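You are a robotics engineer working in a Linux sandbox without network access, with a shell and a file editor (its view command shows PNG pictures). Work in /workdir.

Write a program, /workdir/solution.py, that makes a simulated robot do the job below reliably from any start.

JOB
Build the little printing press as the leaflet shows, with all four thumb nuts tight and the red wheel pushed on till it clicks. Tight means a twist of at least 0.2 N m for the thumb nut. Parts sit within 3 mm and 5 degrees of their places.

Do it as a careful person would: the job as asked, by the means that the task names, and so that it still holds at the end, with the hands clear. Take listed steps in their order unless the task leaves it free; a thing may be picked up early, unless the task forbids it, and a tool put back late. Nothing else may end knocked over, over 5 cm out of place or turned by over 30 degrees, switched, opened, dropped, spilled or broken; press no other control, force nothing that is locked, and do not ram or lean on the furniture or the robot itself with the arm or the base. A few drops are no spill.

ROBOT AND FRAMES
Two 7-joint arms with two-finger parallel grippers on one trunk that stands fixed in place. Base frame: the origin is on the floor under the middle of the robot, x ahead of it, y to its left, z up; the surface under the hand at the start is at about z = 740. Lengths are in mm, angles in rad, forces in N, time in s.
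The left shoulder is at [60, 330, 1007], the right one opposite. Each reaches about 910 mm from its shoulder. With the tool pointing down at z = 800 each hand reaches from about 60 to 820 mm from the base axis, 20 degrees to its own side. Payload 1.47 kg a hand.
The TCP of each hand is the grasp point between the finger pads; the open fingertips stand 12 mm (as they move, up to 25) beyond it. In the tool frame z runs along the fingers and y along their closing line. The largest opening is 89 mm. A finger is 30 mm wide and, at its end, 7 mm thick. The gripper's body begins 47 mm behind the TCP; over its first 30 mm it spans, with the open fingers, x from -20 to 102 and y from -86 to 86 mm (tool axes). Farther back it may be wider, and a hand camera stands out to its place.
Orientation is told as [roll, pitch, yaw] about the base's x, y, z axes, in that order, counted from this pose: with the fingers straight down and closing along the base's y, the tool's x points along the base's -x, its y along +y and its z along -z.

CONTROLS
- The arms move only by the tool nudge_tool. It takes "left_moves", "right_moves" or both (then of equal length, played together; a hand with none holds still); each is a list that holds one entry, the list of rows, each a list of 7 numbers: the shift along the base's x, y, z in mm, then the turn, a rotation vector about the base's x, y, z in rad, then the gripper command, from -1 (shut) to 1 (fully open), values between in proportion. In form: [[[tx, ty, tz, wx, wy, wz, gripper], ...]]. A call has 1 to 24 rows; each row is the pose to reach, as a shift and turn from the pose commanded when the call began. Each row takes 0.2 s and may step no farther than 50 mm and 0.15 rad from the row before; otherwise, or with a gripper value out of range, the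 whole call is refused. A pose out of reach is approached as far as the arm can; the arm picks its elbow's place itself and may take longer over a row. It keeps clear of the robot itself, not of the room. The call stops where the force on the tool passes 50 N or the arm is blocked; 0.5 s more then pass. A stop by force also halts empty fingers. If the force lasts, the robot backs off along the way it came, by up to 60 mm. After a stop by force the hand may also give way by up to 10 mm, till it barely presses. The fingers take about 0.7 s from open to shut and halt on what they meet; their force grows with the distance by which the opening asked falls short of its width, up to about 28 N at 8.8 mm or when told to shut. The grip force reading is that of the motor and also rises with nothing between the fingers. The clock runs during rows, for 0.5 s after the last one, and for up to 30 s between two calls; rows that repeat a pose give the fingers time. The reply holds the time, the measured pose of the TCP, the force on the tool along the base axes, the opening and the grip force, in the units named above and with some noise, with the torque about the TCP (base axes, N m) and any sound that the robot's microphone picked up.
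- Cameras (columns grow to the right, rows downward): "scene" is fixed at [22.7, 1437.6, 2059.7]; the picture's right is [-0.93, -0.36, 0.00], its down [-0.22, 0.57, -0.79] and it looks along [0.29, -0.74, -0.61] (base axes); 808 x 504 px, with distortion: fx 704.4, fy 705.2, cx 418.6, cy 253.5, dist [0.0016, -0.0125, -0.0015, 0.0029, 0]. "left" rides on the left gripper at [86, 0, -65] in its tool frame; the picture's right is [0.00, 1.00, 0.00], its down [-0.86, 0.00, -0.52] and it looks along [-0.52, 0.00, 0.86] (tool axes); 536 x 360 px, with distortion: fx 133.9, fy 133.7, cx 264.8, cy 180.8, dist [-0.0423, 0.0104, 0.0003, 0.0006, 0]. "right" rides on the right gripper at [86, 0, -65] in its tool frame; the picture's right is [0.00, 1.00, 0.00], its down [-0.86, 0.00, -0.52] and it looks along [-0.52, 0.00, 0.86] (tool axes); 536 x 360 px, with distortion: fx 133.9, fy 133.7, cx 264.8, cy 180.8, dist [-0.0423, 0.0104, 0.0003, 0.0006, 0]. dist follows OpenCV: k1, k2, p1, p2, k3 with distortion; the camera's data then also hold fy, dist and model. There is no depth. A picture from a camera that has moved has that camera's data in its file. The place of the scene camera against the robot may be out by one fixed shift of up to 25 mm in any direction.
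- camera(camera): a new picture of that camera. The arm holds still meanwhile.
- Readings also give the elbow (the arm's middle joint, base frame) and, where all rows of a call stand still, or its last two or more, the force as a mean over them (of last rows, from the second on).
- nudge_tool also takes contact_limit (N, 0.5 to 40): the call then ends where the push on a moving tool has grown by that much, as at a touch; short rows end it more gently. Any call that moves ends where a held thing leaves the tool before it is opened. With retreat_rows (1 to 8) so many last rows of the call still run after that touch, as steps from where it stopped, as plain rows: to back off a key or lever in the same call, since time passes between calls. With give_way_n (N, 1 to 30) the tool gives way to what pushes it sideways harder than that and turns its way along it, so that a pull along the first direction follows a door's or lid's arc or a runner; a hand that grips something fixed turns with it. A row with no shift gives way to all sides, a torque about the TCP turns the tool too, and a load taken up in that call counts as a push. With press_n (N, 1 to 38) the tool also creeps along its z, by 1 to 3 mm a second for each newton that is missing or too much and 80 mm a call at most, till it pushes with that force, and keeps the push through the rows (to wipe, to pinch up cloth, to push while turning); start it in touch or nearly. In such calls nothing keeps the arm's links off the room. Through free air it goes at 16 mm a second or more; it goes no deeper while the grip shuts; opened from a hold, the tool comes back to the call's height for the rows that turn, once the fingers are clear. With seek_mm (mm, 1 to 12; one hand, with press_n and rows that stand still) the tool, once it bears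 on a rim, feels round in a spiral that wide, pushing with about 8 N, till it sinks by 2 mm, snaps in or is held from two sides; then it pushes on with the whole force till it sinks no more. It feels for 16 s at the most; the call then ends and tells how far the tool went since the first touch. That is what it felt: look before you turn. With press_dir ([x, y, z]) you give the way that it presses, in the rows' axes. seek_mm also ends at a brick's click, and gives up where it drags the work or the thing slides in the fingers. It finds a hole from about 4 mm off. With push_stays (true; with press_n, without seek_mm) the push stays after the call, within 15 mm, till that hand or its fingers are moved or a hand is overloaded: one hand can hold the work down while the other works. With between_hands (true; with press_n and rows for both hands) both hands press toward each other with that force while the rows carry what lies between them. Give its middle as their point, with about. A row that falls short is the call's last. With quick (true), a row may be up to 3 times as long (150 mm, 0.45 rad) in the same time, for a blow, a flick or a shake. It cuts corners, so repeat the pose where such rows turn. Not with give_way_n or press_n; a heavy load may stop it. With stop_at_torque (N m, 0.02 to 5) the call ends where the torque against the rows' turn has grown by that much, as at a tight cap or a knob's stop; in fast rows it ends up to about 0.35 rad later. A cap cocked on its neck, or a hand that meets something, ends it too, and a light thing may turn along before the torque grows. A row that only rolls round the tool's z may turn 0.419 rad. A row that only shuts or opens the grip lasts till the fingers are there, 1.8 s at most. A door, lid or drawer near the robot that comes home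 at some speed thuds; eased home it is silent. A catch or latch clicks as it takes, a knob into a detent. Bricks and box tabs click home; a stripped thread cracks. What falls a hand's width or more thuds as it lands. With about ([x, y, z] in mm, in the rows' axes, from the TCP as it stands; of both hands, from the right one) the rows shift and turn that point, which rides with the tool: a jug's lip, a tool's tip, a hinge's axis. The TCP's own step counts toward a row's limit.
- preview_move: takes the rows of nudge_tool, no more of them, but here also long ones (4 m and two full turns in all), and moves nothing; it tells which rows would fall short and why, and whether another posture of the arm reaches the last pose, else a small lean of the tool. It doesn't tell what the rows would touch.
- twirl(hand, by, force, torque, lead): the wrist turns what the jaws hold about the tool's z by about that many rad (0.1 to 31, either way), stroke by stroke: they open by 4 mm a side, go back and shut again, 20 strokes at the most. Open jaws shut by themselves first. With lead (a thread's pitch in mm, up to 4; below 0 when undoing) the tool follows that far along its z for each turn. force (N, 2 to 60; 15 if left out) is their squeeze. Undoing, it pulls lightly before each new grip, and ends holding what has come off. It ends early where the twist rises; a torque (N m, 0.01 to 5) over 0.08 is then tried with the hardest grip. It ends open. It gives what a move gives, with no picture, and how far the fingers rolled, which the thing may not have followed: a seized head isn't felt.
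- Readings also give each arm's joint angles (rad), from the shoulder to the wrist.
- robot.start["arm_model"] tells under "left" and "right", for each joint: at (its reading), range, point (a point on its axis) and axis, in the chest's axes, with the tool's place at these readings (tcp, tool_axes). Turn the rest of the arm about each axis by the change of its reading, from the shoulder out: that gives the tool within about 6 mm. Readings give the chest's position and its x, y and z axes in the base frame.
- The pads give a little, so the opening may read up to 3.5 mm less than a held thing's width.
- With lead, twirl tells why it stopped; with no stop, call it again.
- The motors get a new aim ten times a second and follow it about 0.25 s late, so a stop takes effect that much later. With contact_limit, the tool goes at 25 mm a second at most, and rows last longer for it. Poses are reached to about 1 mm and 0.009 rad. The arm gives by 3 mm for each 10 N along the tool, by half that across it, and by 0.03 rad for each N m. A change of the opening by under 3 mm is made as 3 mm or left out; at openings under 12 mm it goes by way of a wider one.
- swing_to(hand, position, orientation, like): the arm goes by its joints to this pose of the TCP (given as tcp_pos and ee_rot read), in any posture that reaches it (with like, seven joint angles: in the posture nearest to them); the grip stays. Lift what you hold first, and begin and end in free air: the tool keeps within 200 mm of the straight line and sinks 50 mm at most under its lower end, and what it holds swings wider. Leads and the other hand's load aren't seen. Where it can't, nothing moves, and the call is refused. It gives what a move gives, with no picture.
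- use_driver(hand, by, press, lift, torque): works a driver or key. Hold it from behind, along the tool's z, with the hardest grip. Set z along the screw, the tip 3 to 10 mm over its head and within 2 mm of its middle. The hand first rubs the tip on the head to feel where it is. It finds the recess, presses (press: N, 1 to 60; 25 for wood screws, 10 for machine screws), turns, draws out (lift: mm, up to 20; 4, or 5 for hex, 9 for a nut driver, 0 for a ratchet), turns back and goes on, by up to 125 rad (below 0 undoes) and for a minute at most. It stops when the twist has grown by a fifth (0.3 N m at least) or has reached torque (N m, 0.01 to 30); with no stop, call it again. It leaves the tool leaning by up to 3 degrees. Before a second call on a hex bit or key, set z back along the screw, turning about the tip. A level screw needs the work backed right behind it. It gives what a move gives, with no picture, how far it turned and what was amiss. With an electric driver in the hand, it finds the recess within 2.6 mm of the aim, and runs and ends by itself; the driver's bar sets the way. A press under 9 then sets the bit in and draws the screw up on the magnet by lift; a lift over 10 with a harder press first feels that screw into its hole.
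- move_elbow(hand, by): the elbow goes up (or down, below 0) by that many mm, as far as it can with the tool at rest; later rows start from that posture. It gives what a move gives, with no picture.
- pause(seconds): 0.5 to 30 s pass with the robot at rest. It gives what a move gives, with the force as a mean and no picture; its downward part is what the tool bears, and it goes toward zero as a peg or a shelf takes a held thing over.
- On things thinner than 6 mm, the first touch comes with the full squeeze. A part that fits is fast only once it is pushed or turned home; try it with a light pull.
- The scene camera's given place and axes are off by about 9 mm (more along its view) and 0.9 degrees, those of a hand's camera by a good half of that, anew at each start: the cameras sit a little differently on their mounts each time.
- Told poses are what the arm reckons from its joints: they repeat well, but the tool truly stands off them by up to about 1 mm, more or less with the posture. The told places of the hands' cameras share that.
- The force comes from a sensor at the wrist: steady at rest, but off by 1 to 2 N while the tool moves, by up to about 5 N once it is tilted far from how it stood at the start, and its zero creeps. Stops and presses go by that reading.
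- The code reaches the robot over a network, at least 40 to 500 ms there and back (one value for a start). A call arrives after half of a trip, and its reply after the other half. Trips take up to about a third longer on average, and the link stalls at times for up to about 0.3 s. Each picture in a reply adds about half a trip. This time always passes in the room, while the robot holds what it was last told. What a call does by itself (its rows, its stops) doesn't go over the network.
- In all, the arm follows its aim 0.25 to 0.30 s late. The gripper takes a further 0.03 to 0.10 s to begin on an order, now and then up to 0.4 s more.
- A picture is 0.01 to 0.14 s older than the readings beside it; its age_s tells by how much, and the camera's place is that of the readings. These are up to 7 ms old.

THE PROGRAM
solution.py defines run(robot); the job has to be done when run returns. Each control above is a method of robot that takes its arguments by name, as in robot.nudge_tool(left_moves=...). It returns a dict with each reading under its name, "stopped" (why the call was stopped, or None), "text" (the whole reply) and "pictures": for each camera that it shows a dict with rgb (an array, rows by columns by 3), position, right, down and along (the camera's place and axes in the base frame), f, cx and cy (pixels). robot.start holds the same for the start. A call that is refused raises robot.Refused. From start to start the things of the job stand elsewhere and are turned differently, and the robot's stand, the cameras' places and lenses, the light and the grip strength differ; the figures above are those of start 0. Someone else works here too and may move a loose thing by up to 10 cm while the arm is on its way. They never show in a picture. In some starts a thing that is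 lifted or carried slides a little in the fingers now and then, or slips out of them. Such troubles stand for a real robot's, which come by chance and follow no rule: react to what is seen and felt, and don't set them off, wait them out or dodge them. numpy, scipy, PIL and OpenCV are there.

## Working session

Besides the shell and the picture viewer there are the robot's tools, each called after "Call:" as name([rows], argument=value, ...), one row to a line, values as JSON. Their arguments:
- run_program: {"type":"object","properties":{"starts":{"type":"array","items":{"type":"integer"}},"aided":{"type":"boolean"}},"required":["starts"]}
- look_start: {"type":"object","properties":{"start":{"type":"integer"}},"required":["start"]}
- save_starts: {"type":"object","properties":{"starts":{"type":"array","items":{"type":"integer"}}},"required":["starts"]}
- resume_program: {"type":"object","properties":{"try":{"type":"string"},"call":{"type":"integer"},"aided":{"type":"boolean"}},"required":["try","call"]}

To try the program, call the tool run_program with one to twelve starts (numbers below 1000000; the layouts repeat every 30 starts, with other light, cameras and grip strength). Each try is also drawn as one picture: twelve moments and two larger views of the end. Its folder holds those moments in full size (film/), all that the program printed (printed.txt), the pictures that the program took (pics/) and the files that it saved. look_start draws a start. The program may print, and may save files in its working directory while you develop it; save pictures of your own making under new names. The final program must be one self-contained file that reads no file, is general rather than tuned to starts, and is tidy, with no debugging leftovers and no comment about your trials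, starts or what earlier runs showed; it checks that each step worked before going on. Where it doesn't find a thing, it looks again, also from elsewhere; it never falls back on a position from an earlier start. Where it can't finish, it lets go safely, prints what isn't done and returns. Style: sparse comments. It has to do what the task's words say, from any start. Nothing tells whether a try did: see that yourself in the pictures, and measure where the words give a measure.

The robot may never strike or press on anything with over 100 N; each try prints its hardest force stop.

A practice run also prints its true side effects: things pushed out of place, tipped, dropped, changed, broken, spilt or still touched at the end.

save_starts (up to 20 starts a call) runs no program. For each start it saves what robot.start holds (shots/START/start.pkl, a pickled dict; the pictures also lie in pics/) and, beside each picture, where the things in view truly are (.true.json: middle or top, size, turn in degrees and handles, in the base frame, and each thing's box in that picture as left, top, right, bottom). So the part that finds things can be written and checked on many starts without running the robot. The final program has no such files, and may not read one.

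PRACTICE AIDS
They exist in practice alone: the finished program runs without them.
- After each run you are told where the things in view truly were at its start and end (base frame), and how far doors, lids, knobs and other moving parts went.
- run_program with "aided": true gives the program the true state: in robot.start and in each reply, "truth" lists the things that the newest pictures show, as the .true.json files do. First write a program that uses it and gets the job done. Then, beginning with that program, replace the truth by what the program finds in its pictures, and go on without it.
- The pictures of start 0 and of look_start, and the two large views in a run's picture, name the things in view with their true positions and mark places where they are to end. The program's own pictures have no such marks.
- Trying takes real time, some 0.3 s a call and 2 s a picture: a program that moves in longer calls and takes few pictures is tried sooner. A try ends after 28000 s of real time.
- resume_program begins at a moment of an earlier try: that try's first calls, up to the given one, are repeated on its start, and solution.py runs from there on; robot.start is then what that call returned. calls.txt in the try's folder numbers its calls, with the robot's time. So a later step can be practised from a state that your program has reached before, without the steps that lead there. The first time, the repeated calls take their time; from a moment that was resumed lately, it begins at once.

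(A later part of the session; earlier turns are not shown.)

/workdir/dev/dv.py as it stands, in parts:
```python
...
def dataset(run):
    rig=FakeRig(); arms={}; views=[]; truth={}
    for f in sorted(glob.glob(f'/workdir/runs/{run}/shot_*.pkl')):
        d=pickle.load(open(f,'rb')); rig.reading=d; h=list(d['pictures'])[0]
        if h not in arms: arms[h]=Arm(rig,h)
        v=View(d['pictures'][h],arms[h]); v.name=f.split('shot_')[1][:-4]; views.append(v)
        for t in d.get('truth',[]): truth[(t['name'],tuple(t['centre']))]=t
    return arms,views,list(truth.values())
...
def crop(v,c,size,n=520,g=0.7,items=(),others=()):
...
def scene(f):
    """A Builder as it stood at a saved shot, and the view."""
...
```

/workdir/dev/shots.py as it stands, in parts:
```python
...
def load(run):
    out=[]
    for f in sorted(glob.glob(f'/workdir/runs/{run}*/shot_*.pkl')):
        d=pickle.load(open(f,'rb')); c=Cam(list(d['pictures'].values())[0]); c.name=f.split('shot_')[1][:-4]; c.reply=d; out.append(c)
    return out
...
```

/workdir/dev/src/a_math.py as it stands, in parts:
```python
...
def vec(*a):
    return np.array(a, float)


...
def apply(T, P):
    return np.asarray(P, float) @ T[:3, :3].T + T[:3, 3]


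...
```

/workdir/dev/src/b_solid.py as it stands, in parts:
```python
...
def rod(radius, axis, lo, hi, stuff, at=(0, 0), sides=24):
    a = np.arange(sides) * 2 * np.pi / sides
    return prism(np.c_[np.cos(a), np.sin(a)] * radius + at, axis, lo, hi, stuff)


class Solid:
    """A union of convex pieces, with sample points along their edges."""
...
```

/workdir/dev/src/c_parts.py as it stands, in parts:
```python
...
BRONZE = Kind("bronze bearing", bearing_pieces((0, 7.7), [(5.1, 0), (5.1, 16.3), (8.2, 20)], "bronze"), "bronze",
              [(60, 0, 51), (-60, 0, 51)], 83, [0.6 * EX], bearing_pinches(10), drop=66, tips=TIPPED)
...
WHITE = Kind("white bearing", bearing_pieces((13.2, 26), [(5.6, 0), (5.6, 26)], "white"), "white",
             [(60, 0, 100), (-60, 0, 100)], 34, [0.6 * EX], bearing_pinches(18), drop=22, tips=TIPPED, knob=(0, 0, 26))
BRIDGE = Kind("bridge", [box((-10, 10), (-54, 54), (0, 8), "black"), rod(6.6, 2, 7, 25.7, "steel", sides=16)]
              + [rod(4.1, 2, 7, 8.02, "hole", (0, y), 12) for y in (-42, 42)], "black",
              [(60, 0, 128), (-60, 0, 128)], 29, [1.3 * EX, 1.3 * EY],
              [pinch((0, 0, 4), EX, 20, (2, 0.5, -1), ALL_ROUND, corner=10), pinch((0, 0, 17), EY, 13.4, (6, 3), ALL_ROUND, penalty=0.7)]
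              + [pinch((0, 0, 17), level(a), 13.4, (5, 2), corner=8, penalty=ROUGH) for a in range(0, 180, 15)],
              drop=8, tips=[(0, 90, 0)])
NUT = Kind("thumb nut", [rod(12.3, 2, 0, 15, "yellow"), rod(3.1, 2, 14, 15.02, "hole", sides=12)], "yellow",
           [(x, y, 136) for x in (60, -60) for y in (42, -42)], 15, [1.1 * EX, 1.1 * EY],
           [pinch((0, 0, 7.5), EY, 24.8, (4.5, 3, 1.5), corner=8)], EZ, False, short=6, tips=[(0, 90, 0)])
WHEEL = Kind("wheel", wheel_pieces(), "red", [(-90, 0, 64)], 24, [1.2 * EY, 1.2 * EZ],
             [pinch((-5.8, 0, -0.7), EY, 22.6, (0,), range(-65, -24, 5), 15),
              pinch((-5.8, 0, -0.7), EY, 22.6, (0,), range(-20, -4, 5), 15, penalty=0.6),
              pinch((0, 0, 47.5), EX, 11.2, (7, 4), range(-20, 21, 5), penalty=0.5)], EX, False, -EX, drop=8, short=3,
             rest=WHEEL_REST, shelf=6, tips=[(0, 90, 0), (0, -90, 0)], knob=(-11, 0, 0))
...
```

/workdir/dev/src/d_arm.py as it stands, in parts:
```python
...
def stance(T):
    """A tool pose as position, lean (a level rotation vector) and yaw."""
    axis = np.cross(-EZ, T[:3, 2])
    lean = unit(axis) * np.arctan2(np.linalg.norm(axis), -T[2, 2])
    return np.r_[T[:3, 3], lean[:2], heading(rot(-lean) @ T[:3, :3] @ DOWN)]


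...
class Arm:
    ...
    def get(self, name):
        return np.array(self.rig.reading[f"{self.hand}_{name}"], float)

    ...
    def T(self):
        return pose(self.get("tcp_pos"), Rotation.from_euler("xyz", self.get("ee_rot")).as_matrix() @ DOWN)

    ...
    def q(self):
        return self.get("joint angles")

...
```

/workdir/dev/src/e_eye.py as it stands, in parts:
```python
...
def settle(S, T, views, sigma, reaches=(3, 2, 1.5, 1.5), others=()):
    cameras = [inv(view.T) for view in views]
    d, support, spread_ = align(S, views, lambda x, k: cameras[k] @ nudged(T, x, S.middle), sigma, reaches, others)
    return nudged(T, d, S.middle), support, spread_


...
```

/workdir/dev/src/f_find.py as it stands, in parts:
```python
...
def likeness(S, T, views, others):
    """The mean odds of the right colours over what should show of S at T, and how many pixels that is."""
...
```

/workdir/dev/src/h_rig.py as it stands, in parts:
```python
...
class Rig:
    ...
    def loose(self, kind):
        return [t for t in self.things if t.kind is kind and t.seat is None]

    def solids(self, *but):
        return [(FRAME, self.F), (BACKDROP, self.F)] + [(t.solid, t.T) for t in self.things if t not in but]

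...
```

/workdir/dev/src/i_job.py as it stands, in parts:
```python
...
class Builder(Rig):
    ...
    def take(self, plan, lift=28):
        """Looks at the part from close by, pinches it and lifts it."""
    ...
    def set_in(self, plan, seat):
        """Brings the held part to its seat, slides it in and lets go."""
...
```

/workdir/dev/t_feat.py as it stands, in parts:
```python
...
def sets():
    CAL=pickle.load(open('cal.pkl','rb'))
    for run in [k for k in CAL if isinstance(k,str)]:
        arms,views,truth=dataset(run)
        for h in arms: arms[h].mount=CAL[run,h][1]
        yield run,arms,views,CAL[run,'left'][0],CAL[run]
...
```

Call:
run_program(starts=[2,9,12,22], aided=true)

```text
start 2: the program ran to its end; ended at 1952 s after 750 calls; force stops 0; side effects: none; picture: runs/019_start2/film.png
truly, at the start (base frame, mm): bronze bearing middle [514.0, -191.0, 750.0], turned -131.0 degrees; white bearing middle [798.0, -296.0, 753.0], turned 67.0 degrees; black bridge middle [428.0, -290.0, 753.0], turned 1.0 degrees; bronze bearing middle [375.0, -375.0, 750.0], turned 70.0 degrees; white bearing middle [515.0, -470.0, 753.0], turned 98.0 degrees; black bridge middle [504.0, -560.0, 753.0], turned -43.0 degrees; drive roller middle [673.0, 19.0, 766.0], turned -95.0 degrees; dark top roller middle [693.0, 92.0, 768.0], turned -95.0 degrees; orange guide roller middle [698.0, 159.0, 757.0], turned -95.0 degrees; orange guide roller middle [702.0, 209.0, 757.0], turned -95.0 degrees; brown press bed middle [730.0, -489.0, 767.0], turned -85.0 degrees; thumb nut middle [482.0, -115.0, 747.0], turned 118.0 degrees; thumb nut middle [387.0, -14.0, 747.0], turned 138.0 degrees; thumb nut middle [449.0, 110.0, 747.0], turned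 -174.0 degrees; thumb nut middle [434.0, 203.0, 747.0], turned 80.0 degrees; red hand wheel middle [804.0, -29.0, 798.0], turned -93.0 degrees
truly, at the end (base frame, mm): white bearing middle [590.0, -200.0, 853.0], turned 90.0 degrees; black bridge middle [591.0, -199.0, 881.0], turned 90.0 degrees; bronze bearing middle [590.0, -200.0, 801.0], turned -90.0 degrees; black bridge middle [709.0, -199.0, 881.0], turned 90.0 degrees; drive roller middle [637.0, -201.0, 804.0], turned -90.0 degrees; dark top roller middle [651.0, -200.0, 848.0], turned -90.0 degrees; orange guide roller middle [650.0, -120.0, 813.0], turned 90.0 degrees; orange guide roller middle [650.0, -280.0, 813.0], turned -90.0 degrees; brown press bed middle [651.0, -200.0, 833.0], turned -90.0 degrees; thumb nut middle [590.0, -158.0, 883.0], turned 173.0 degrees; thumb nut middle [710.0, -242.0, 883.0], turned -123.0 degrees; thumb nut middle [590.0, -242.0, 883.0], turned -64.0 degrees; thumb nut middle [710.0, -158.0, 883.0], turned 111.0 degrees; red hand wheel middle [558.0, -201.0, 804.0], turned -90.0 degrees; bed rest middle [700.0, -522.0, 748.0], turned -84.0 degrees
Not finished: the wheel can't be pushed home.
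Not done: wheel 1

start 9: the program ran to its end; ended at 1121 s after 476 calls; force stops 0; side effects: none; picture: runs/019_start9/film.png
truly, at the start (base frame, mm): bronze bearing middle [610.0, -172.0, 750.0], turned 71.0 degrees; black bridge middle [473.0, -5.0, 753.0], turned 23.0 degrees; bronze bearing middle [619.0, -382.0, 750.0], turned 151.0 degrees; white bearing middle [429.0, -119.0, 753.0], turned 94.0 degrees; black bridge middle [501.0, -207.0, 753.0], turned -71.0 degrees; drive roller middle [661.0, 203.0, 766.0], turned -99.0 degrees; dark top roller middle [687.0, 275.0, 768.0], turned -99.0 degrees; orange guide roller middle [697.0, 341.0, 757.0], turned -99.0 degrees; orange guide roller middle [705.0, 390.0, 757.0], turned -99.0 degrees; brown press bed middle [783.0, -376.0, 762.0], turned 3.0 degrees; thumb nut middle [409.0, 236.0, 747.0], turned 9.0 degrees; thumb nut middle [502.0, 110.0, 747.0], turned -101.0 degrees; thumb nut middle [487.0, 197.0, 747.0], turned 47.0 degrees; thumb nut middle [666.0, 483.0, 747.0], turned 92.0 degrees; red hand wheel middle [803.0, 58.0, 798.0], turned -55.0 degrees
truly, at the end (base frame, mm): white bearing middle [590.0, 0.0, 853.0], turned 90.0 degrees; black bridge middle [590.0, 1.0, 881.0], turned -90.0 degrees; bronze bearing middle [590.0, 0.0, 801.0], turned 90.0 degrees; black bridge middle [710.0, 0.0, 881.0], turned -90.0 degrees; drive roller middle [637.0, 0.0, 804.0], turned -90.0 degrees; dark top roller middle [650.0, 0.0, 848.0], turned 90.0 degrees; orange guide roller middle [649.0, -80.0, 813.0], turned -90.0 degrees; orange guide roller middle [651.0, 80.0, 813.0], turned -90.0 degrees; brown press bed middle [650.0, 0.0, 833.0], turned 90.0 degrees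; thumb nut middle [502.0, 110.0, 747.0], turned -101.0 degrees; thumb nut middle [464.0, 63.0, 747.0], turned 141.0 degrees; thumb nut middle [710.0, 42.0, 883.0], turned -57.0 degrees; red hand wheel middle [803.0, 58.0, 798.0], turned -55.0 degrees
Not finished: the thumb nut does not get tight.
Not done: thumb nut 3, thumb nut 4, wheel 1

start 12: the program ran to its end; ended at 2378 s after 1070 calls; force stops 0; side effects: none; picture: runs/019_start12/film.png
truly, at the start (base frame, mm): bronze bearing middle [590.0, 3.0, 750.0], turned -97.0 degrees; white bearing middle [679.0, -272.0, 753.0], turned -133.0 degrees; black bridge middle [539.0, -347.0, 753.0], turned 179.0 degrees; bronze bearing middle [622.0, -251.0, 750.0], turned -90.0 degrees; white bearing middle [508.0, -283.0, 753.0], turned 104.0 degrees; black bridge middle [656.0, -442.0, 753.0], turned -78.0 degrees; drive roller middle [735.0, 116.0, 766.0], turned -57.0 degrees; dark top roller middle [705.0, 186.0, 768.0], turned -57.0 degrees; orange guide roller middle [668.0, 243.0, 757.0], turned -57.0 degrees; orange guide roller middle [641.0, 284.0, 757.0], turned -57.0 degrees; brown press bed middle [809.0, -398.0, 767.0], turned -90.0 degrees; thumb nut middle [577.0, -118.0, 747.0], turned -11.0 degrees; thumb nut middle [524.0, -141.0, 747.0], turned 65.0 degrees; thumb nut middle [519.0, 12.0, 747.0], turned 133.0 degrees; thumb nut middle [458.0, 97.0, 747.0], turned 99.0 degrees; red hand wheel middle [875.0, 125.0, 798.0], turned -111.0 degrees
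truly, at the end (base frame, mm): bronze bearing middle [640.0, -100.0, 801.0], turned 90.0 degrees; white bearing middle [640.0, -99.0, 853.0], turned 90.0 degrees; black bridge middle [761.0, -101.0, 881.0], turned -90.0 degrees; black bridge middle [639.0, -99.0, 881.0], turned -90.0 degrees; drive roller middle [687.0, -100.0, 804.0], turned -90.0 degrees; dark top roller middle [700.0, -99.0, 848.0], turned -90.0 degrees; orange guide roller middle [699.0, -180.0, 813.0], turned 90.0 degrees; orange guide roller middle [701.0, -20.0, 813.0], turned -90.0 degrees; brown press bed middle [700.0, -99.0, 833.0], turned -90.0 degrees; thumb nut middle [640.0, -58.0, 883.0], turned 49.0 degrees; thumb nut middle [760.0, -58.0, 883.0], turned -76.0 degrees; thumb nut middle [640.0, -142.0, 883.0], turned -33.0 degrees; thumb nut middle [760.0, -142.0, 883.0], turned -16.0 degrees; red hand wheel middle [609.0, -100.0, 804.0], turned -90.0 degrees
Not finished: the wheel can't be pushed home.
Not done: wheel 1

start 22: the program ran to its end; ended at 1268 s after 525 calls; force stops 0; side effects: none; picture: runs/019_start22/film.png
truly, at the start (base frame, mm): bronze bearing middle [671.0, -409.0, 750.0], turned -121.0 degrees; white bearing middle [564.0, -324.0, 753.0], turned 21.0 degrees; black bridge middle [486.0, -130.0, 753.0], turned 35.0 degrees; bronze bearing middle [498.0, -12.0, 750.0], turned -129.0 degrees; white bearing middle [585.0, -190.0, 753.0], turned 88.0 degrees; black bridge middle [413.0, -304.0, 753.0], turned 180.0 degrees; drive roller middle [670.0, 205.0, 766.0], turned -88.0 degrees; dark top roller middle [681.0, 280.0, 768.0], turned -88.0 degrees; orange guide roller middle [680.0, 347.0, 757.0], turned -88.0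 degrees; orange guide roller middle [678.0, 397.0, 757.0], turned -88.0 degrees; brown press bed middle [775.0, -177.0, 767.0], turned -99.0 degrees; thumb nut middle [558.0, 342.0, 747.0], turned -72.0 degrees; thumb nut middle [495.0, 440.0, 747.0], turned 143.0 degrees; thumb nut middle [531.0, 71.0, 747.0], turned -5.0 degrees; thumb nut middle [383.0, 134.0, 747.0], turned 26.0 degrees; red hand wheel middle [787.0, 120.0, 798.0], turned -85.0 degrees
truly, at the end (base frame, mm): bronze bearing middle [590.0, 0.0, 801.0], turned -90.0 degrees; white bearing middle [710.0, 0.0, 853.0], turned -90.0 degrees; black bridge middle [710.0, 1.0, 881.0], turned 90.0 degrees; white bearing middle [590.0, 0.0, 853.0], turned -90.0 degrees; black bridge middle [590.0, -1.0, 881.0], turned -90.0 degrees; drive roller middle [637.0, 0.0, 804.0], turned -90.0 degrees; dark top roller middle [650.0, 0.0, 848.0], turned 90.0 degrees; orange guide roller middle [650.0, -80.0, 813.0], turned -90.0 degrees; orange guide roller middle [649.0, 80.0, 813.0], turned -90.0 degrees; brown press bed middle [651.0, 0.0, 833.0], turned -90.0 degrees; thumb nut middle [345.0, 120.0, 752.0], turned 139.0 degrees; thumb nut middle [710.0, 42.0, 883.0], turned 167.0 degrees; thumb nut middle [710.0, -42.0, 883.0], turned -37.0 degrees; thumb nut middle [383.0, 134.0, 747.0], turned 26.0 degrees; red hand wheel middle [787.0, 120.0, 798.0], turned -85.0 degrees
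Not finished: the thumb nut does not get tight.
Not done: thumb nut 3, thumb nut 4, wheel 1
```

```bash
cd /workdir/dev; python summ.py 019
```

```text
== 019_start12 1070   2378 end; cpu 75
  27 : F [699.43 -99.59 739.99] 0.02 16 things []
  41 mount bronze bearing 1: shift
  89 mount drive roller 0: gauge [ 1.   1.4 -0.9] 0.37 [   0.3 2772.4] truth-est [ 1.8 -0.4 -0. ]
  170 mount white bearing 0: gauge [-0.7 -0.  -1.6] 0.65 [ -0.8 400.3] truth-est [ 0.5 -0.5  0. ]
  241 mount thumb nut 0: load 0.74 [-5.4  0.   3.1  0.  -7.3  0. ] truth-est [3.9 0.9 4.3]
  283 mount thumb nut 0: load 0.41 [-0.3  0.2 -0.2 -0.  -0.  -0. ] truth-est [2.9 0.8 5.3]
  315 mount thumb nut 0: 32 stops
  454 mount thumb nut 1: load 0.71 [-7.  -0.1  5.  -0.  -9.2 -0. ] truth-est [ 5.7 -0.2  6.5]
  496 mount thumb nut 1: load 0.61 [-0.4  0.3 -0.4 -0.  -0.2 -0. ] truth-est [ 5.3 -0.   7.3]
  538 mount thumb nut 1: load 0.62 [ 0.9 -0.2 -2.   0.  -3.2  0. ] truth-est [ 4.  -0.5  5.5]
  578 mount thumb nut 1: !! Trouble the thumb nut does not go in
  580 mount thumb nut 1: load 0.41 [-0.1  0.3 -0.2 -0.  -0.1 -0. ] truth-est [3.6 0.1 5.7]
  584 mount thumb nut 1: 57 stops
  594 mount thumb nut 1: load 0.67 [-7.6  0.1  4.7  0.  -6.3  0. ] truth-est [ 5.2 -0.2  5.8]
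  636 mount thumb nut 1: load 0.61 [-1.   0.  -0.2 -0.  -0.2 -0. ] truth-est [ 5.5 -0.5  7.6]
  678 mount thumb nut 1: load 0.63 [ 0.7 -0.  -1.9 -0.  -5.8 -0. ] truth-est [ 5.1 -0.6  5.7]
  718 mount thumb nut 1: !! Trouble the thumb nut does not go in
  720 mount thumb nut 1: load 0.52 [ 0.5  0.  -0.2 -0.   0.1 -0. ] truth-est [3.6 0.2 6.2]
  724 mount thumb nut 1: 57 stops
  727 mount thumb nut 1: examine 0.42 [ 3.8 -0.1 -0.   0.  -0.   0.1]
  734 mount thumb nut 1: load 0.66 [-7.1 -0.2  3.9  0.  -7.3 -0. ] truth-est [ 5.5 -0.7  5.5]
  776 mount thumb nut 1: load 0.6 [ 0.2  0.1 -1.2 -0.1 -5.  -0. ] truth-est [ 4.  -0.5  5.2]
  818 mount thumb nut 1: load 0.53 [ 1.4  0.3 -2.4 -0.1 -4.3 -0. ] truth-est [ 2.7 -0.3  2.6]
  832 mount thumb nut 1: 42 stops
  987 mount thumb nut 3: shift
  987 mount thumb nut 3: forget thumb nut@[ 520. -219.  743.]
  987 mount thumb nut 3: !! Trouble no thumb nut can be taken
  987 mount thumb nut 3: search thumb nut
  1067 push_home wheel: !! Stuck the wheel can't be pushed home
  tighten calls [131, 97, 42, 45]
== 019_start2  750   1952 end; cpu 97
  29 : F [ 648.32 -199.42  740.01] -0.13 16 things []
  29 : shift
  31 : examine -0.04 [-0.2 -0.5 -0.4 -0.   0.  -0.8]
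  31 : forget white bearing@[ 796. -296.  753.]
  31 : !! Trouble the white bearing is not where it was
  83 mount drive roller 0: gauge [ 1.4 -0.2  1.5] 0.34 [   1.1 4023.2] truth-est [ 2.8 -0.6 -0.1]
  90 mount guide roller 0: .. nudge_tool stop= stopped in row 4 (left hand): the held thing left the tool; the commanded pose is now the measured one heard= None  [('left', arra
  90 mount guide roller 0: !! Trouble the guide roller slipped
  90 mount guide roller 0: forget guide roller@[698. 158. 785.]
  97 mount guide roller 0: .. nudge_tool stop= stopped in row 5 (left hand): the held thing left the tool; the commanded pose is now the measured one heard= thud  [('left', arra
  97 mount guide roller 0: !! Trouble the guide roller slipped
  97 mount guide roller 0: forget guide roller@[701. 205. 871.]
  97 mount guide roller 0: search guide roller
  118 mount guide roller 1: shift
  135 mount guide roller 1: examine -1.05 [ 0.9 -0.1  0.  -0.  -0.   0.4]
  135 mount guide roller 1: forget guide roller@[ 370. -140.  749.]
  135 mount guide roller 1: !! Trouble the guide roller is not where it was
  142 mount guide roller 1: .. nudge_tool stop= stopped in row 5 (right hand): the held thing left the tool; the commanded pose is now the measured one heard= None  [('right', ar
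  142 mount guide roller 1: !! Trouble the guide roller slipped
  142 mount guide roller 1: forget guide roller@[ 300. -169.  893.]
  142 mount guide roller 1: search guide roller
  149 mount guide roller 1: examine 0.11 [ 0.3 -1.6 -1.   0.1 -0.2 -0.5]
  154 mount guide roller 1: forget guide roller@[ 300. -167.  755.]
  154 mount guide roller 1: !! Trouble the guide roller was missed
  154 mount guide roller 1: search guide roller
  161 mount guide roller 1: examine 0.1 [-0.8 -0.7 -0.  -0.   0.   1.4]
  166 mount guide roller 1: forget guide roller@[ 300. -166.  757.]
  166 mount guide roller 1: !! Trouble the guide roller was missed
  166 mount guide roller 1: search guide roller
  175 mount guide roller 1: examine 0.37 [ 0.4 -1.8 -3.8 -0.5  3.8 -1.3]
  228 mount white bearing 0: .. nudge_tool stop= stopped in row 7 (right hand): the held thing left the tool; the commanded pose is now the measured one heard= thud  [('right', ar
  228 mount white bearing 0: !! Trouble the white bearing slipped
  228 mount white bearing 0: forget white bearing@[ 514. -466.  917.]
  231 mount white bearing 0: examine -0.23 [-4.  -0.1 -0.   0.  -0.  -0.2]
  231 mount white bearing 0: forget white bearing@[937. 331. 753.]
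  231 mount white bearing 0: !! Trouble the white bearing is not where it was
  231 mount white bearing 0: search white bearing
  235 mount white bearing 0: shift
  235 mount white bearing 0: forget white bearing@[912. 317. 755.]
  235 mount white bearing 0: !! Trouble no white bearing can be taken
  235 mount white bearing 0: search white bearing
  302 mount white bearing 1: load 0.8 [-1.1  0.6  0.  -0.   0.1  0.1] truth-est [ 2.1 -0.8 -0. ]
  323 mount bridge 0: !! Trouble the bridge slipped
  325 mount bridge 0: load 0.56 [ 0.4  0.3  4.2 -0.1  0.1  0.3] truth-est [ 0.8 -1.4 -0.1]
  494 mount thumb nut 1: load 0.59 [-0.8  0.2 -0.3  0.  -0.1 -0. ] truth-est [1.9 0.3 0.5]
  621 mount thumb nut 3: .. nudge_tool stop= stopped in row 4 (right hand): the held thing left the tool; the commanded pose is now the measured one heard= None  [('right', ar
  621 mount thumb nut 3: !! Trouble the thumb nut slipped
  621 mount thumb nut 3: forget thumb nut@[448. 110. 776.]
  621 mount thumb nut 3: search thumb nut
  696 mount wheel 0: forget wheel@[802. -29. 798.]
  696 mount wheel 0: !! Trouble the wheel was missed
  696 mount wheel 0: search wheel
  707 mount wheel 0: forget wheel@[807. -28. 798.]
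  707 mount wheel 0: !! Trouble the wheel was missed
  707 mount wheel 0: search wheel
  718 mount wheel 0: forget wheel@[813. -27. 798.]
  718 mount wheel 0: !! Trouble the wheel was missed
  718 mount wheel 0: search wheel
  722 mount wheel 0: shift
  722 mount wheel 0: forget wheel@[818. -25. 797.]
  722 mount wheel 0: !! Trouble no wheel can be taken
  722 mount wheel 0: search wheel
  726 mount wheel 0: shift
  726 mount wheel 0: forget wheel@[818. -25. 797.]
  726 mount wheel 0: !! Trouble no wheel can be taken
  726 mount wheel 0: search wheel
  730 mount wheel 0: shift
  730 mount wheel 0: forget wheel@[818. -25. 797.]
  730 mount wheel 0: !! Trouble no wheel can be taken
  730 mount wheel 0: search wheel
  749 push_home wheel: !! Stuck the wheel can't be pushed home
  tighten calls [108, 51, 47, 42]
== 019_start22  525   1268 end; cpu 83
  29 : F [649.98  -0.37 739.97] -0.05 16 things []
  43 mount bronze bearing 0: gauge [ 0.1 -0.3  0.4] 0.24 [-1.8 60.1] truth-est [0.  0.4 0. ]
  61 mount drive roller 0: examine 0.11 [-0.6 -0.2 -0.   0.  -0.1 -0.2]
  90 mount guide roller 1: examine 0.1 [-1.   0.4 -0.1  0.  -0.1 -0.4]
  127 mount top roller 0: examine 0.1 [-1.7  0.2  0.2  0.   0.1  0.1]
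  134 mount top roller 0: load 0.22 [ 0.3 -0.1 -0.3 -0.  -0.4 -0. ] truth-est [-0.1  0.6  0.7]
  140 mount top roller 0: gauge [-0.2 -0.1  0.4] 0.22 [   2.8 4825.6] truth-est [0.1 0.3 0. ]
  194 mount bridge 0: examine -0.88 [ 0.7  0.1  0.1 -0.   0.1 -0.4]
  194 mount bridge 0: forget bridge@[ 413. -304.  753.]
  194 mount bridge 0: !! Trouble the bridge is not where it was
  196 mount bridge 0: !! Trouble the robot refused: it found no way there; nothing moved
  212 mount bridge 0: gauge [-0.4  0.9  0. ] 0.39 [   0.6 1483.4] truth-est [0.1 1.4 0.2]
  212 mount bridge 1: search bridge
  234 mount thumb nut 0: examine -0.02 [ 0.1  0.5 -0.1 -0.   0.  -0.2]
  234 mount thumb nut 0: forget thumb nut@[384. 133. 748.]
  234 mount thumb nut 0: !! Trouble the thumb nut is not where it was
  237 mount thumb nut 0: examine -0.07 [-0.5 -0.6  0.1  0.   0.   0.1]
  237 mount thumb nut 0: forget thumb nut@[495. 440. 747.]
  237 mount thumb nut 0: !! Trouble the thumb nut is not where it was
  240 mount thumb nut 0: examine -0.03 [-0.4 -0.2  0.1 -0.   0.  -0.3]
  240 mount thumb nut 0: forget thumb nut@[384. 134. 747.]
  240 mount thumb nut 0: !! Trouble the thumb nut is not where it was
  242 mount thumb nut 0: examine -0.14 [-0.8 -0.3  0.2 -0.   0.   0.2]
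  242 mount thumb nut 0: forget thumb nut@[559. 342. 747.]
  242 mount thumb nut 0: !! Trouble the thumb nut is not where it was
  250 mount thumb nut 0: load 0.29 [-0.7 -0.1 -0.1 -0.  -0.  -0. ] truth-est [ 0.3  0.4 -0.2]
  307 mount thumb nut 1: .. nudge_tool stop= stopped in row 4 (right hand): the held thing left the tool; the commanded pose is now the measured one heard= None  [('right', ar
  307 mount thumb nut 1: !! Trouble the thumb nut slipped
  307 mount thumb nut 1: forget thumb nut@[531.  70. 776.]
  307 mount thumb nut 1: search thumb nut
  313 mount thumb nut 1: examine 0.07 [ 1.9  0.9  0.  -0.  -0.   0.9]
  372 mount thumb nut 2: examine -0.08 [ 0.3  0.4  0.  -0.   0.   0.1]
  372 mount thumb nut 2: forget thumb nut@[558. 341. 747.]
  372 mount thumb nut 2: !! Trouble the thumb nut is not where it was
  372 mount thumb nut 2: shift
  372 mount thumb nut 2: forget thumb nut@[793. 153. 748.]
  372 mount thumb nut 2: !! Trouble no thumb nut can be taken
  372 mount thumb nut 2: search thumb nut
  378 mount thumb nut 2: examine -0.15 [-0.7  0.5 -0.  -0.  -0.   0. ]
  378 mount thumb nut 2: forget thumb nut@[385. 133. 748.]
  378 mount thumb nut 2: !! Trouble the thumb nut is not where it was
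  381 mount thumb nut 2: examine 0.02 [-1.6  2.5 -0.   0.   0.  -0.5]
  388 mount thumb nut 2: load 0.12 [-0.6 -0.1 -0.1  0.   0.  -0. ] truth-est [ 0.4 -4.9 -2.4]
  432 mount thumb nut 2: load 0.24 [ 1.3 -0.1 -1.6  0.   9.  -0. ] truth-est [ 0.1 -5.3  0.9]
  470 mount thumb nut 2: gauge [-0.3 -0.1 -1.3] 0.07 [ -0.7 612.7] truth-est [-0.5 -9.1 -1.4]
  470 mount thumb nut 2: 36 stops
  476 tighten thumb nut: .. nudge_tool stop= None heard= thud  [('left', array([591.,  40., 909.]), array([0., 0., 0.]))]
  477 tighten thumb nut: !! Trouble the thumb nut does not get tight
  482 tighten thumb nut: !! Trouble the thumb nut does not get tight
  487 tighten thumb nut: !! Trouble the thumb nut does not get tight
  492 tighten thumb nut: !! Trouble the thumb nut does not get tight
  497 tighten thumb nut: !! Trouble the thumb nut does not get tight
  502 tighten thumb nut: !! Trouble the thumb nut does not get tight
  507 tighten thumb nut: !! Trouble the thumb nut does not get tight
  512 tighten thumb nut: !! Trouble the thumb nut does not get tight
  517 tighten thumb nut: !! Trouble the thumb nut does not get tight
  522 tighten thumb nut: !! Trouble the thumb nut does not get tight
  tighten calls [44, 44]
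== 019_start9  476   1121 end; cpu 56
  29 : F [650.6    0.61 739.94] 0.02 16 things []
  29 : shift
  31 : examine 0.11 [-0.5 -0.  -0.1  0.   0.  -0. ]
  38 : load 0.28 [ 0.6  0.4  0.2  0.  -0.1  0. ] truth-est [-0.9 -0.5 -0.1]
  59 mount bronze bearing 1: examine -1.05 [-0.3  0.5  0.3  0.   0.  -0. ]
  59 mount bronze bearing 1: forget bronze bearing@[ 619. -382.  750.]
  59 mount bronze bearing 1: !! Trouble the bronze bearing is not where it was
  62 mount bronze bearing 1: examine 0.05 [-1.2  2.  -0.   0.  -0.   0.6]
  68 mount bronze bearing 1: load 0.73 [11.3  0.6  0.8 -0.   2.1  0. ] truth-est [-0.3  0.5  0.4]
  84 mount bronze bearing 1: 6 stops
  100 mount drive roller 0: gauge [ 0.1 -2.  -1.5] 0.2 [   0.7 3826. ] truth-est [ 0.7 -0.6  0.1]
  140 mount bed 0: load 0.63 [ 2.7  0.3 -0.  -1.  -0.2  0.2] truth-est [0.2 0.3 1.2]
  165 mount top roller 0: gauge [-0.5 -0.4 -0.2] 0.27 [   2.7 4777.7] truth-est [-0.6 -0.6  0.1]
  218 mount bridge 0: load 0.27 [-0.7  0.2  0.3 -0.  -0.2 -0. ] truth-est [-0.7 -0.1 -0.3]
  224 mount bridge 0: gauge [ 0.3 -0.5 -0.1] 0.25 [   1.1 1720.8] truth-est [-0.5 -0.6  0.2]
  236 mount bridge 1: load 0.34 [-0.1  0.3  0.1 -0.  -0.3 -0. ] truth-est [-0.9  0.1  0.3]
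  253 mount thumb nut 0: load 0.3 [-0.5 -0.2 -0.2 -0.  -0.1 -0. ] truth-est [-0.2  0.   0.8]
  267 mount thumb nut 0: 5 stops
  409 mount thumb nut 2: examine 0.05 [-0.2 -0.2  0.  -0.   0.   0.3]
  415 mount thumb nut 2: load 0.66 [-10.9  -0.1   7.9   0.   -8.4   0. ] truth-est [-10.6  -0.1   8.2]
  419 mount thumb nut 2: .. nudge_tool stop= None heard= thud  [('left', array([585.,  42., 917.]), array([-0.,  1.,  0.]))]
  421 mount thumb nut 2: gauge [-0.   0.4  0.1] 0.05 [ -3.  442.6] truth-est [119.2  -0.4  -6.6]
  428 tighten thumb nut: !! Trouble the thumb nut does not get tight
  433 tighten thumb nut: !! Trouble the thumb nut does not get tight
  438 tighten thumb nut: !! Trouble the thumb nut does not get tight
  443 tighten thumb nut: !! Trouble the thumb nut does not get tight
  448 tighten thumb nut: !! Trouble the thumb nut does not get tight
  453 tighten thumb nut: !! Trouble the thumb nut does not get tight
  458 tighten thumb nut: !! Trouble the thumb nut does not get tight
  463 tighten thumb nut: !! Trouble the thumb nut does not get tight
  468 tighten thumb nut: !! Trouble the thumb nut does not get tight
  473 tighten thumb nut: !! Trouble the thumb nut does not get tight
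  tighten calls [80, 42]
```

```bash
cd /workdir/dev; export OMP_NUM_THREADS=1 OPENBLAS_NUM_THREADS=1; cat > t_v.py <<'E'
from dv import *
ims=[]
for n,k in (('22/shot_0234',NUT),('22/shot_0242',NUT),('22/shot_0194',BRIDGE),('9/shot_0059',BRONZE),('2/shot_0031',WHITE),('12/shot_0241',NUT),('9/shot_0415',NUT),('2/shot_0691',WHEEL)):
    if k is WHEEL: n='2/'+sorted(f for f in glob.glob('/workdir/runs/019_start2/shot_06*take.pkl'))[-1].split('/')[-1]
    B,a,v=scene('019_start'+n); t=a.load or min(B.loose(k),key=lambda t:np.linalg.norm(t.middle-a.T[:3,3])); T=a.T@t.hold if a.load else t.T
    ims.append(crop(v,apply(T,t.solid.middle),max(70,2.3*t.solid.radius),300,g=1.0,items=[(t.solid,T)]))
    print(n,np.round(likeness(t.solid,T,[v],B.solids(t)),1))
cv2.imwrite('/workdir/pics/a.png',np.vstack([np.hstack(ims[:4]),np.hstack(ims[4:])])[...,::-1])
E
python t_v.py
```

```text
22/shot_0234 [  2.8 444.3]
22/shot_0242 [  2.9 452.9]
22/shot_0194 [  -2.4 1627.4]
9/shot_0059 [ -3.  392.3]
2/shot_0031 [  0.3 601.1]
12/shot_0241 [  1.2 755.9]
9/shot_0415 [  2.  905.9]
2/shot_0691_right_take.pkl [   1.8 2793.2]
```

View /workdir/pics/a.png

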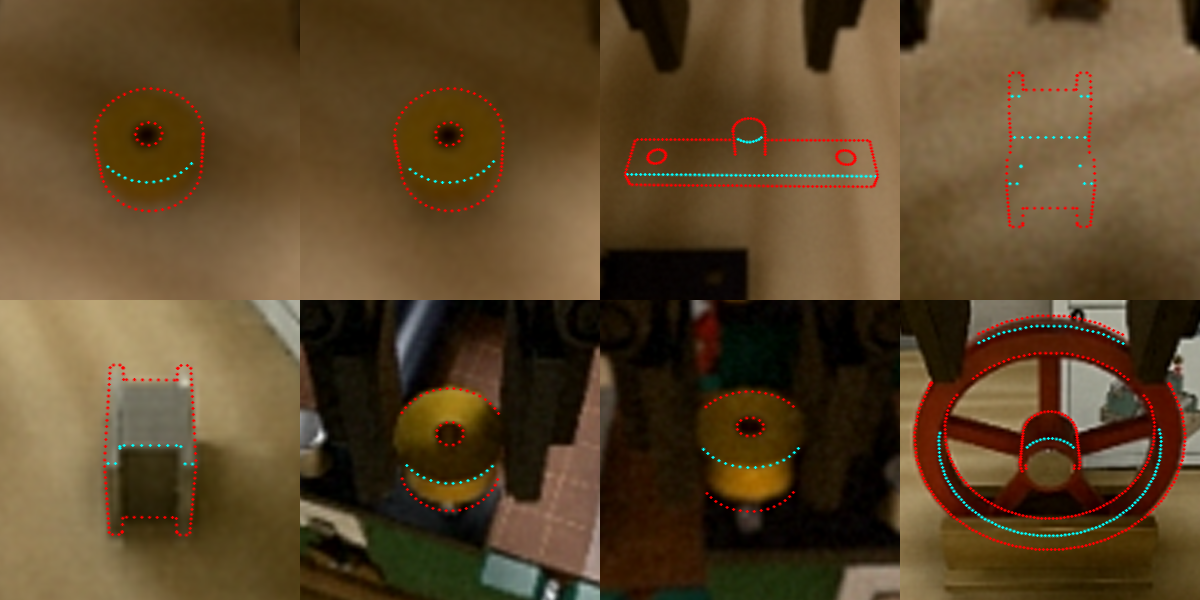

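```bash
cd /workdir/dev; export OMP_NUM_THREADS=1 OPENBLAS_NUM_THREADS=1; cat > t_v.py <<'E'
from dv import *
import os
ims=[]; sets=[]
for f in sorted(glob.glob('/workdir/runs/01[89]_*/shot_*set_in.pkl')):
    d=pickle.load(open(f,'rb'))
    if d['load'] and d['load'][0]=='thumb nut': sets.append(f.split('runs/')[1][:-4])
def model(r2,h1,R=12.3): return Solid([rod(R,2,h1,15,'yellow'),rod(r2,2,0,h1+.5,'yellow',sides=16),rod(3.1,2,14,15.02,'hole',sides=12)])
use=[n for n in sets if any(k in n for k in('018_start0/shot_0315','018_start0/shot_0370','018_start0/shot_0433','12/shot_0241','12/shot_0454','9/shot_0415','9/shot_0253','start2/shot_0494'))]
S=[scene(n) for n in use]
for r2 in (7,8,9,10):
    row=[]
    for h1 in (4,5,6,7,8):
        M=model(r2,h1); row.append(np.mean([settle(M,a.T@a.load.hold,[v],[1,1,1,.003,.003,.003],(2,1.5),B.solids(a.load))[1] for B,a,v in S]))
    print(r2,np.round(row,2))
M=model(8.5,6)
for B,a,v in S[:8]:
    T=settle(M,a.T@a.load.hold,[v],[1,1,1,.003,.003,.003],(2,1.5),B.solids(a.load))[0]
    ims.append(crop(v,apply(T,M.middle),42,280,g=0.7,items=[(M,T)]))
cv2.imwrite('/workdir/pics/a.png',np.vstack([np.hstack(ims[:4]),np.hstack(ims[4:])])[...,::-1])
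E
python t_v.py
```

```text
7 [0.61 0.64 0.61 0.56 0.53]
8 [0.61 0.64 0.61 0.57 0.54]
9 [0.61 0.63 0.62 0.58 0.57]
10 [0.6  0.61 0.6  0.59 0.58]
```

View /workdir/pics/a.png

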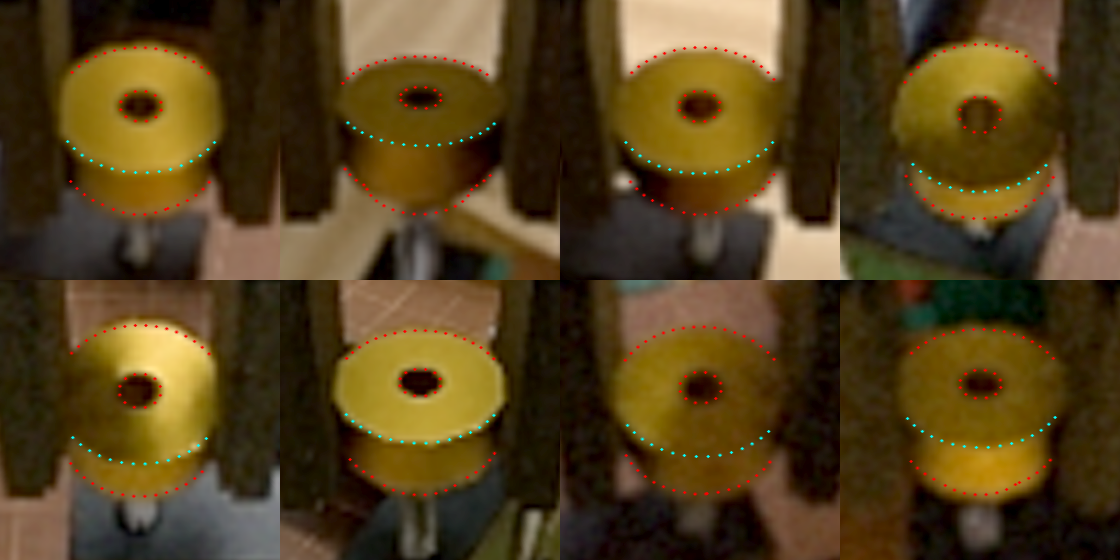

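```bash
cd /workdir/dev; cat t_lab.py t_feat.py train.py; export OMP_NUM_THREADS=1; cat > t_v.py <<'E'
from dv import *
ims=[]
for f in sorted(glob.glob('/workdir/runs/019_*/shot_*.pkl')):
    d=pickle.load(open(f,'rb'))
    for t in d.get('truth',[]):
        if t['name']=='thumb nut' and 750<t['centre'][2]<755:
            h=list(d['pictures'])[0]; r=np.linalg.norm(np.subtract(d['pictures'][h]['position'],t['centre'])); ims.append((r,f.split('runs/')[1][:-4],t['centre']))
ims.sort(); print(ims[:3]); out=[]
for r,n,c in ims[:2]:
    B,a,v=scene(n); out.append(crop(v,c,50,300))
for n in ('019_start2/shot_0691','019_start2/shot_0702'):
    B,a,v=scene(n); t=B.loose(WHEEL)[0]; print([q['centre'] for q in v.d['truth'] if 'wheel' in q['name']],t.middle)
for f in sorted(glob.glob('/workdir/runs/019_start2/shot_07*set_in.pkl')+glob.glob('/workdir/runs/019_start12/shot_106*set_in.pkl')):
    B,a,v=scene(f.split('runs/')[1][:-4]); out.append(crop(v,apply(a.T@a.load.hold,vec(0,0,0)),70,300))
cv2.imwrite('/workdir/pics/a.png',np.hstack(out)[...,::-1])
E
python t_v.py; grep -A6 'take <.*wheel' ../runs/019_start2/log.txt | cut -c1-130 | grep -v -e search -e Trouble| tail -14
```

```text
from dv import *
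def labels(v,scene):
    H=278
    uv=np.stack(np.meshgrid(np.arange(536),np.arange(H)),-1).reshape(-1,2); rays=v.rays(uv); eye=v.T[:3,3]
    best=(TABLE-eye[2])/np.minimum(rays[:,2],-1e-3); P=eye+rays*best[:,None]
    lab=np.where((P[:,0]>300)&(P[:,0]<880)&(np.abs(P[:,1]+100)<600),'table','').astype('U16')
    for S,T in scene+[v.fingers]:
        near=np.nonzero(np.linalg.norm(np.cross(rays,apply(T,S.middle)-eye),axis=1)<S.radius)[0]
        for ch in np.array_split(near,max(1,len(near)//8000)):
            if not len(ch): continue
            t,p,_=S.cast(apply(inv(T),eye),rays[ch]@T[:3,:3]); m=t<best[ch]; best[ch[m]]=t[m]
            lab[ch[m]]=S.stuff[p[m]]
    names,L=np.unique(lab,return_inverse=True)
    return [str(n) for n in names],L.reshape(H,536).astype(np.uint8)
if __name__=='__main__':
    CAL=pickle.load(open('cal.pkl','rb')); out={}
    runs=[k for k in CAL if isinstance(k,str)][int(sys.argv[1])::2]
    for run in runs:
        arms,views,truth=dataset(run)
        for h in arms: arms[h].mount=CAL[run,h][1]
        F=CAL[run,'left'][0]
        scene=[(FRAME,F),(LEAFLET,F)]+[(SOL[k],T) for k,T,_,_ in CAL[run]]
        for v in views:
            if 'start' not in v.name: out[run,v.name]=labels(v,scene)
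    pickle.dump(out,open(f'lab{sys.argv[1]}.pkl','wb'))
from dv import *
GRID=np.stack(np.meshgrid(np.arange(320,880,12.),np.arange(-700,520,12.),[TABLE]),-1).reshape(-1,3)
def tones(v):
    q=np.log(cv2.GaussianBlur(v.rgb[:int(v.size[1])+1],(0,0),0.6)+0.02)
    c=np.dstack([q[...,0]-q[...,1],q[...,2]-q[...,1],q[...,1]])
    Q=apply(inv(v.T),GRID); uv=v.project(Q); ok=v.inside(uv)&(Q[:,2]>0.35*np.linalg.norm(Q,axis=1))
    table=np.median(v.sample(c,uv[ok][None])[0],0).astype(np.float32)
    like=np.exp(-np.sum(((c-table)/np.float32([0.07,0.2,1.0]))**2,2))
    small=cv2.resize(np.dstack([(c-table)*like[...,None],like]),None,fx=0.25,fy=0.25,interpolation=cv2.INTER_AREA)
    near=cv2.resize(cv2.GaussianBlur(small,(0,0),2.5)+0.05*cv2.GaussianBlur(small,(0,0),10),c.shape[1::-1])
    around=table+near[...,:3]/(near[...,3:]+1e-3)
    return np.dstack([c-around,around[...,2]+0.7,(around-table)[...,1]])
def sets():
    CAL=pickle.load(open('cal.pkl','rb'))
    for run in [k for k in CAL if isinstance(k,str)]:
        arms,views,truth=dataset(run)
        for h in arms: arms[h].mount=CAL[run,h][1]
        yield run,arms,views,CAL[run,'left'][0],CAL[run]
if __name__=='__main__':
    LAB={**pickle.load(open('lab0.pkl','rb')),**pickle.load(open('lab1.pkl','rb'))}; X=[];Y=[];G=[];W=[]
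    for g,(run,arms,views,F,ref) in enumerate(sets()):
        for v in views:
            if (run,v.name) not in LAB: continue
            names,L=LAB[run,v.name]; f=tones(v)[:278]; H=min(len(f),278); L=L[:H]; f=f[:H]
            k=cv2.getStructuringElement(cv2.MORPH_CROSS,(3,3)); core=cv2.erode(L,k)==cv2.dilate(L,k)
            for j,n in enumerate(names):
                if n in('','paper','hole'): continue
                m=(L==j)&core
                px=f[m]; px=px[np.random.permutation(len(px))[:1200 if n=='table' else 100]]
                if n=='table':
                    nearby=cv2.dilate((L!=j).astype(np.uint8)*(L!=names.index('')),np.ones((9,9)))>0
                    p2=f[m&nearby]; px=np.vstack([px[:600],p2[np.random.permutation(len(p2))[:600]]])
                X.append(px); Y+=[n]*len(px); G+=[g]*len(px)
    X=np.vstack(X); Y=np.array(Y); G=np.array(G); pickle.dump((X,Y,G),open('feat.pkl','wb'))
    for n in np.unique(Y): print(f'{n:8s}',(Y==n).sum(),*[np.percentile(X[Y==n,k],[5,50,95]) for k in range(5)])
import numpy as np,pickle,sys,re
from scipy.optimize import minimize
X,Y,G=pickle.load(open(sys.argv[1],'rb')); X=X.astype(float)
names=['table','wood','green','red','orange','brown','yellow','bronze','white','steel','black','rubber']
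k=np.isin(Y,names); X,Y,G=X[k],Y[k],G[k]; y=np.array([names.index(n) for n in Y])
D,H,K=4,int(sys.argv[2]),len(names)
rng=np.random.default_rng(0); idx=np.concatenate([rng.choice(np.nonzero(y==c)[0],25000 if c==0 else 5000) for c in range(K)])
sc=np.array([5,2,1.5,2]); A=X[idx,:D]+rng.normal(size=(len(idx),D))*[0.008,0.02,0.03,0.1]; A=A*sc; t=y[idx]; w=1/np.bincount(t)[t]/K; O=np.eye(K)[t]
un=lambda p:(p[:D*H].reshape(D,H),p[D*H:D*H+H],p[D*H+H:-K].reshape(H,K),p[-K:])
def f(p):
    W,b,V,c=un(p); h=np.tanh(A@W+b); L=h@V+c; L-=L.max(1,keepdims=True); P=np.exp(L); s=P.sum(1,keepdims=True); g=(P/s-O)*w[:,None]; gh=g@V.T*(1-h*h)
    return -(w*(L[np.arange(len(t)),t]-np.log(s[:,0]))).sum()+3e-5*p@p,np.r_[(A.T@gh).ravel(),gh.sum(0),(h.T@g).ravel(),g.sum(0)]+6e-5*p
r=minimize(f,rng.normal(size=D*H+H+H*K+K)*0.4,jac=True,method='L-BFGS-B',options=dict(maxiter=700)); print(r.fun)
W,b,V,c=un(r.x); W=W*sc[:,None]
row=lambda a:'['+', '.join(f'{x:.2f}' for x in a)+']'
txt='''

# ---------------------------------------------------------------- colours

# A one-layer network: a pixel's colour against the table's (TONES), to the stuff that it shows (STUFFS).
TONES = np.float32([
'''+''.join('    '+row(a)+',\n' for a in np.vstack([W,b]))+'''])
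STUFFS = {
'''+''.join(f'    "{n}": '+row(np.r_[V[:,j],c[j]])+',\n' for j,n in enumerate(names))+'}\n'
open('src/e0_colours.py','w').write(txt); print(txt)
[]
[[804.0, -29.0, 798.0]] [801.86 -29.82 797.81]
[[809.0, -28.0, 798.0]] [807.33 -28.77 797.13]
 707   1861 mount wheel 0
 711   1868   take <right wheel@[813. -27. 797.] w22.6 gap47 d0 [ -1. -25.  -2.]->[ -0. -25.  -0.]>
 713   1875     examine 0.12 [ 0.1  0.1  0.7  0.   0.4 -0.2]
 715   1879     creep [-0.4 -0.1 -0.3] [0.2 0.3 0. ] 
 718   1884     forget wheel@[813. -27. 798.]
 718   1884 mount wheel 0
--
 734   1918   take <right wheel@[818. -25. 797.] w22.6 gap47 d0 [  4. -26.  -5.]->[ -0. -25.  -0.]>
 736   1924     examine 0.15 [0.1 0.2 0.5 0.  0.3 0.2]
 738   1929     creep [-0.3  0.3 -0.3] [0.4 0.3 0. ] 
 740   1932     held gap 23.2 truth-est [ 1.7  1.  28.5]
 740   1932   set_in <right wheel@[818. -25. 798.] w22.6 gap47 d0 [  4. -25.  -4.]->[ -0. -25.  -0.]> 0
 743   1938     load 0.48 [-0.3  0.7  0.7 -0.   0.2 -0. ] truth-est [ 1.7 -0.2 -0.1]
 743   1938     frame [-0.7 -0.5 -0.6]
```

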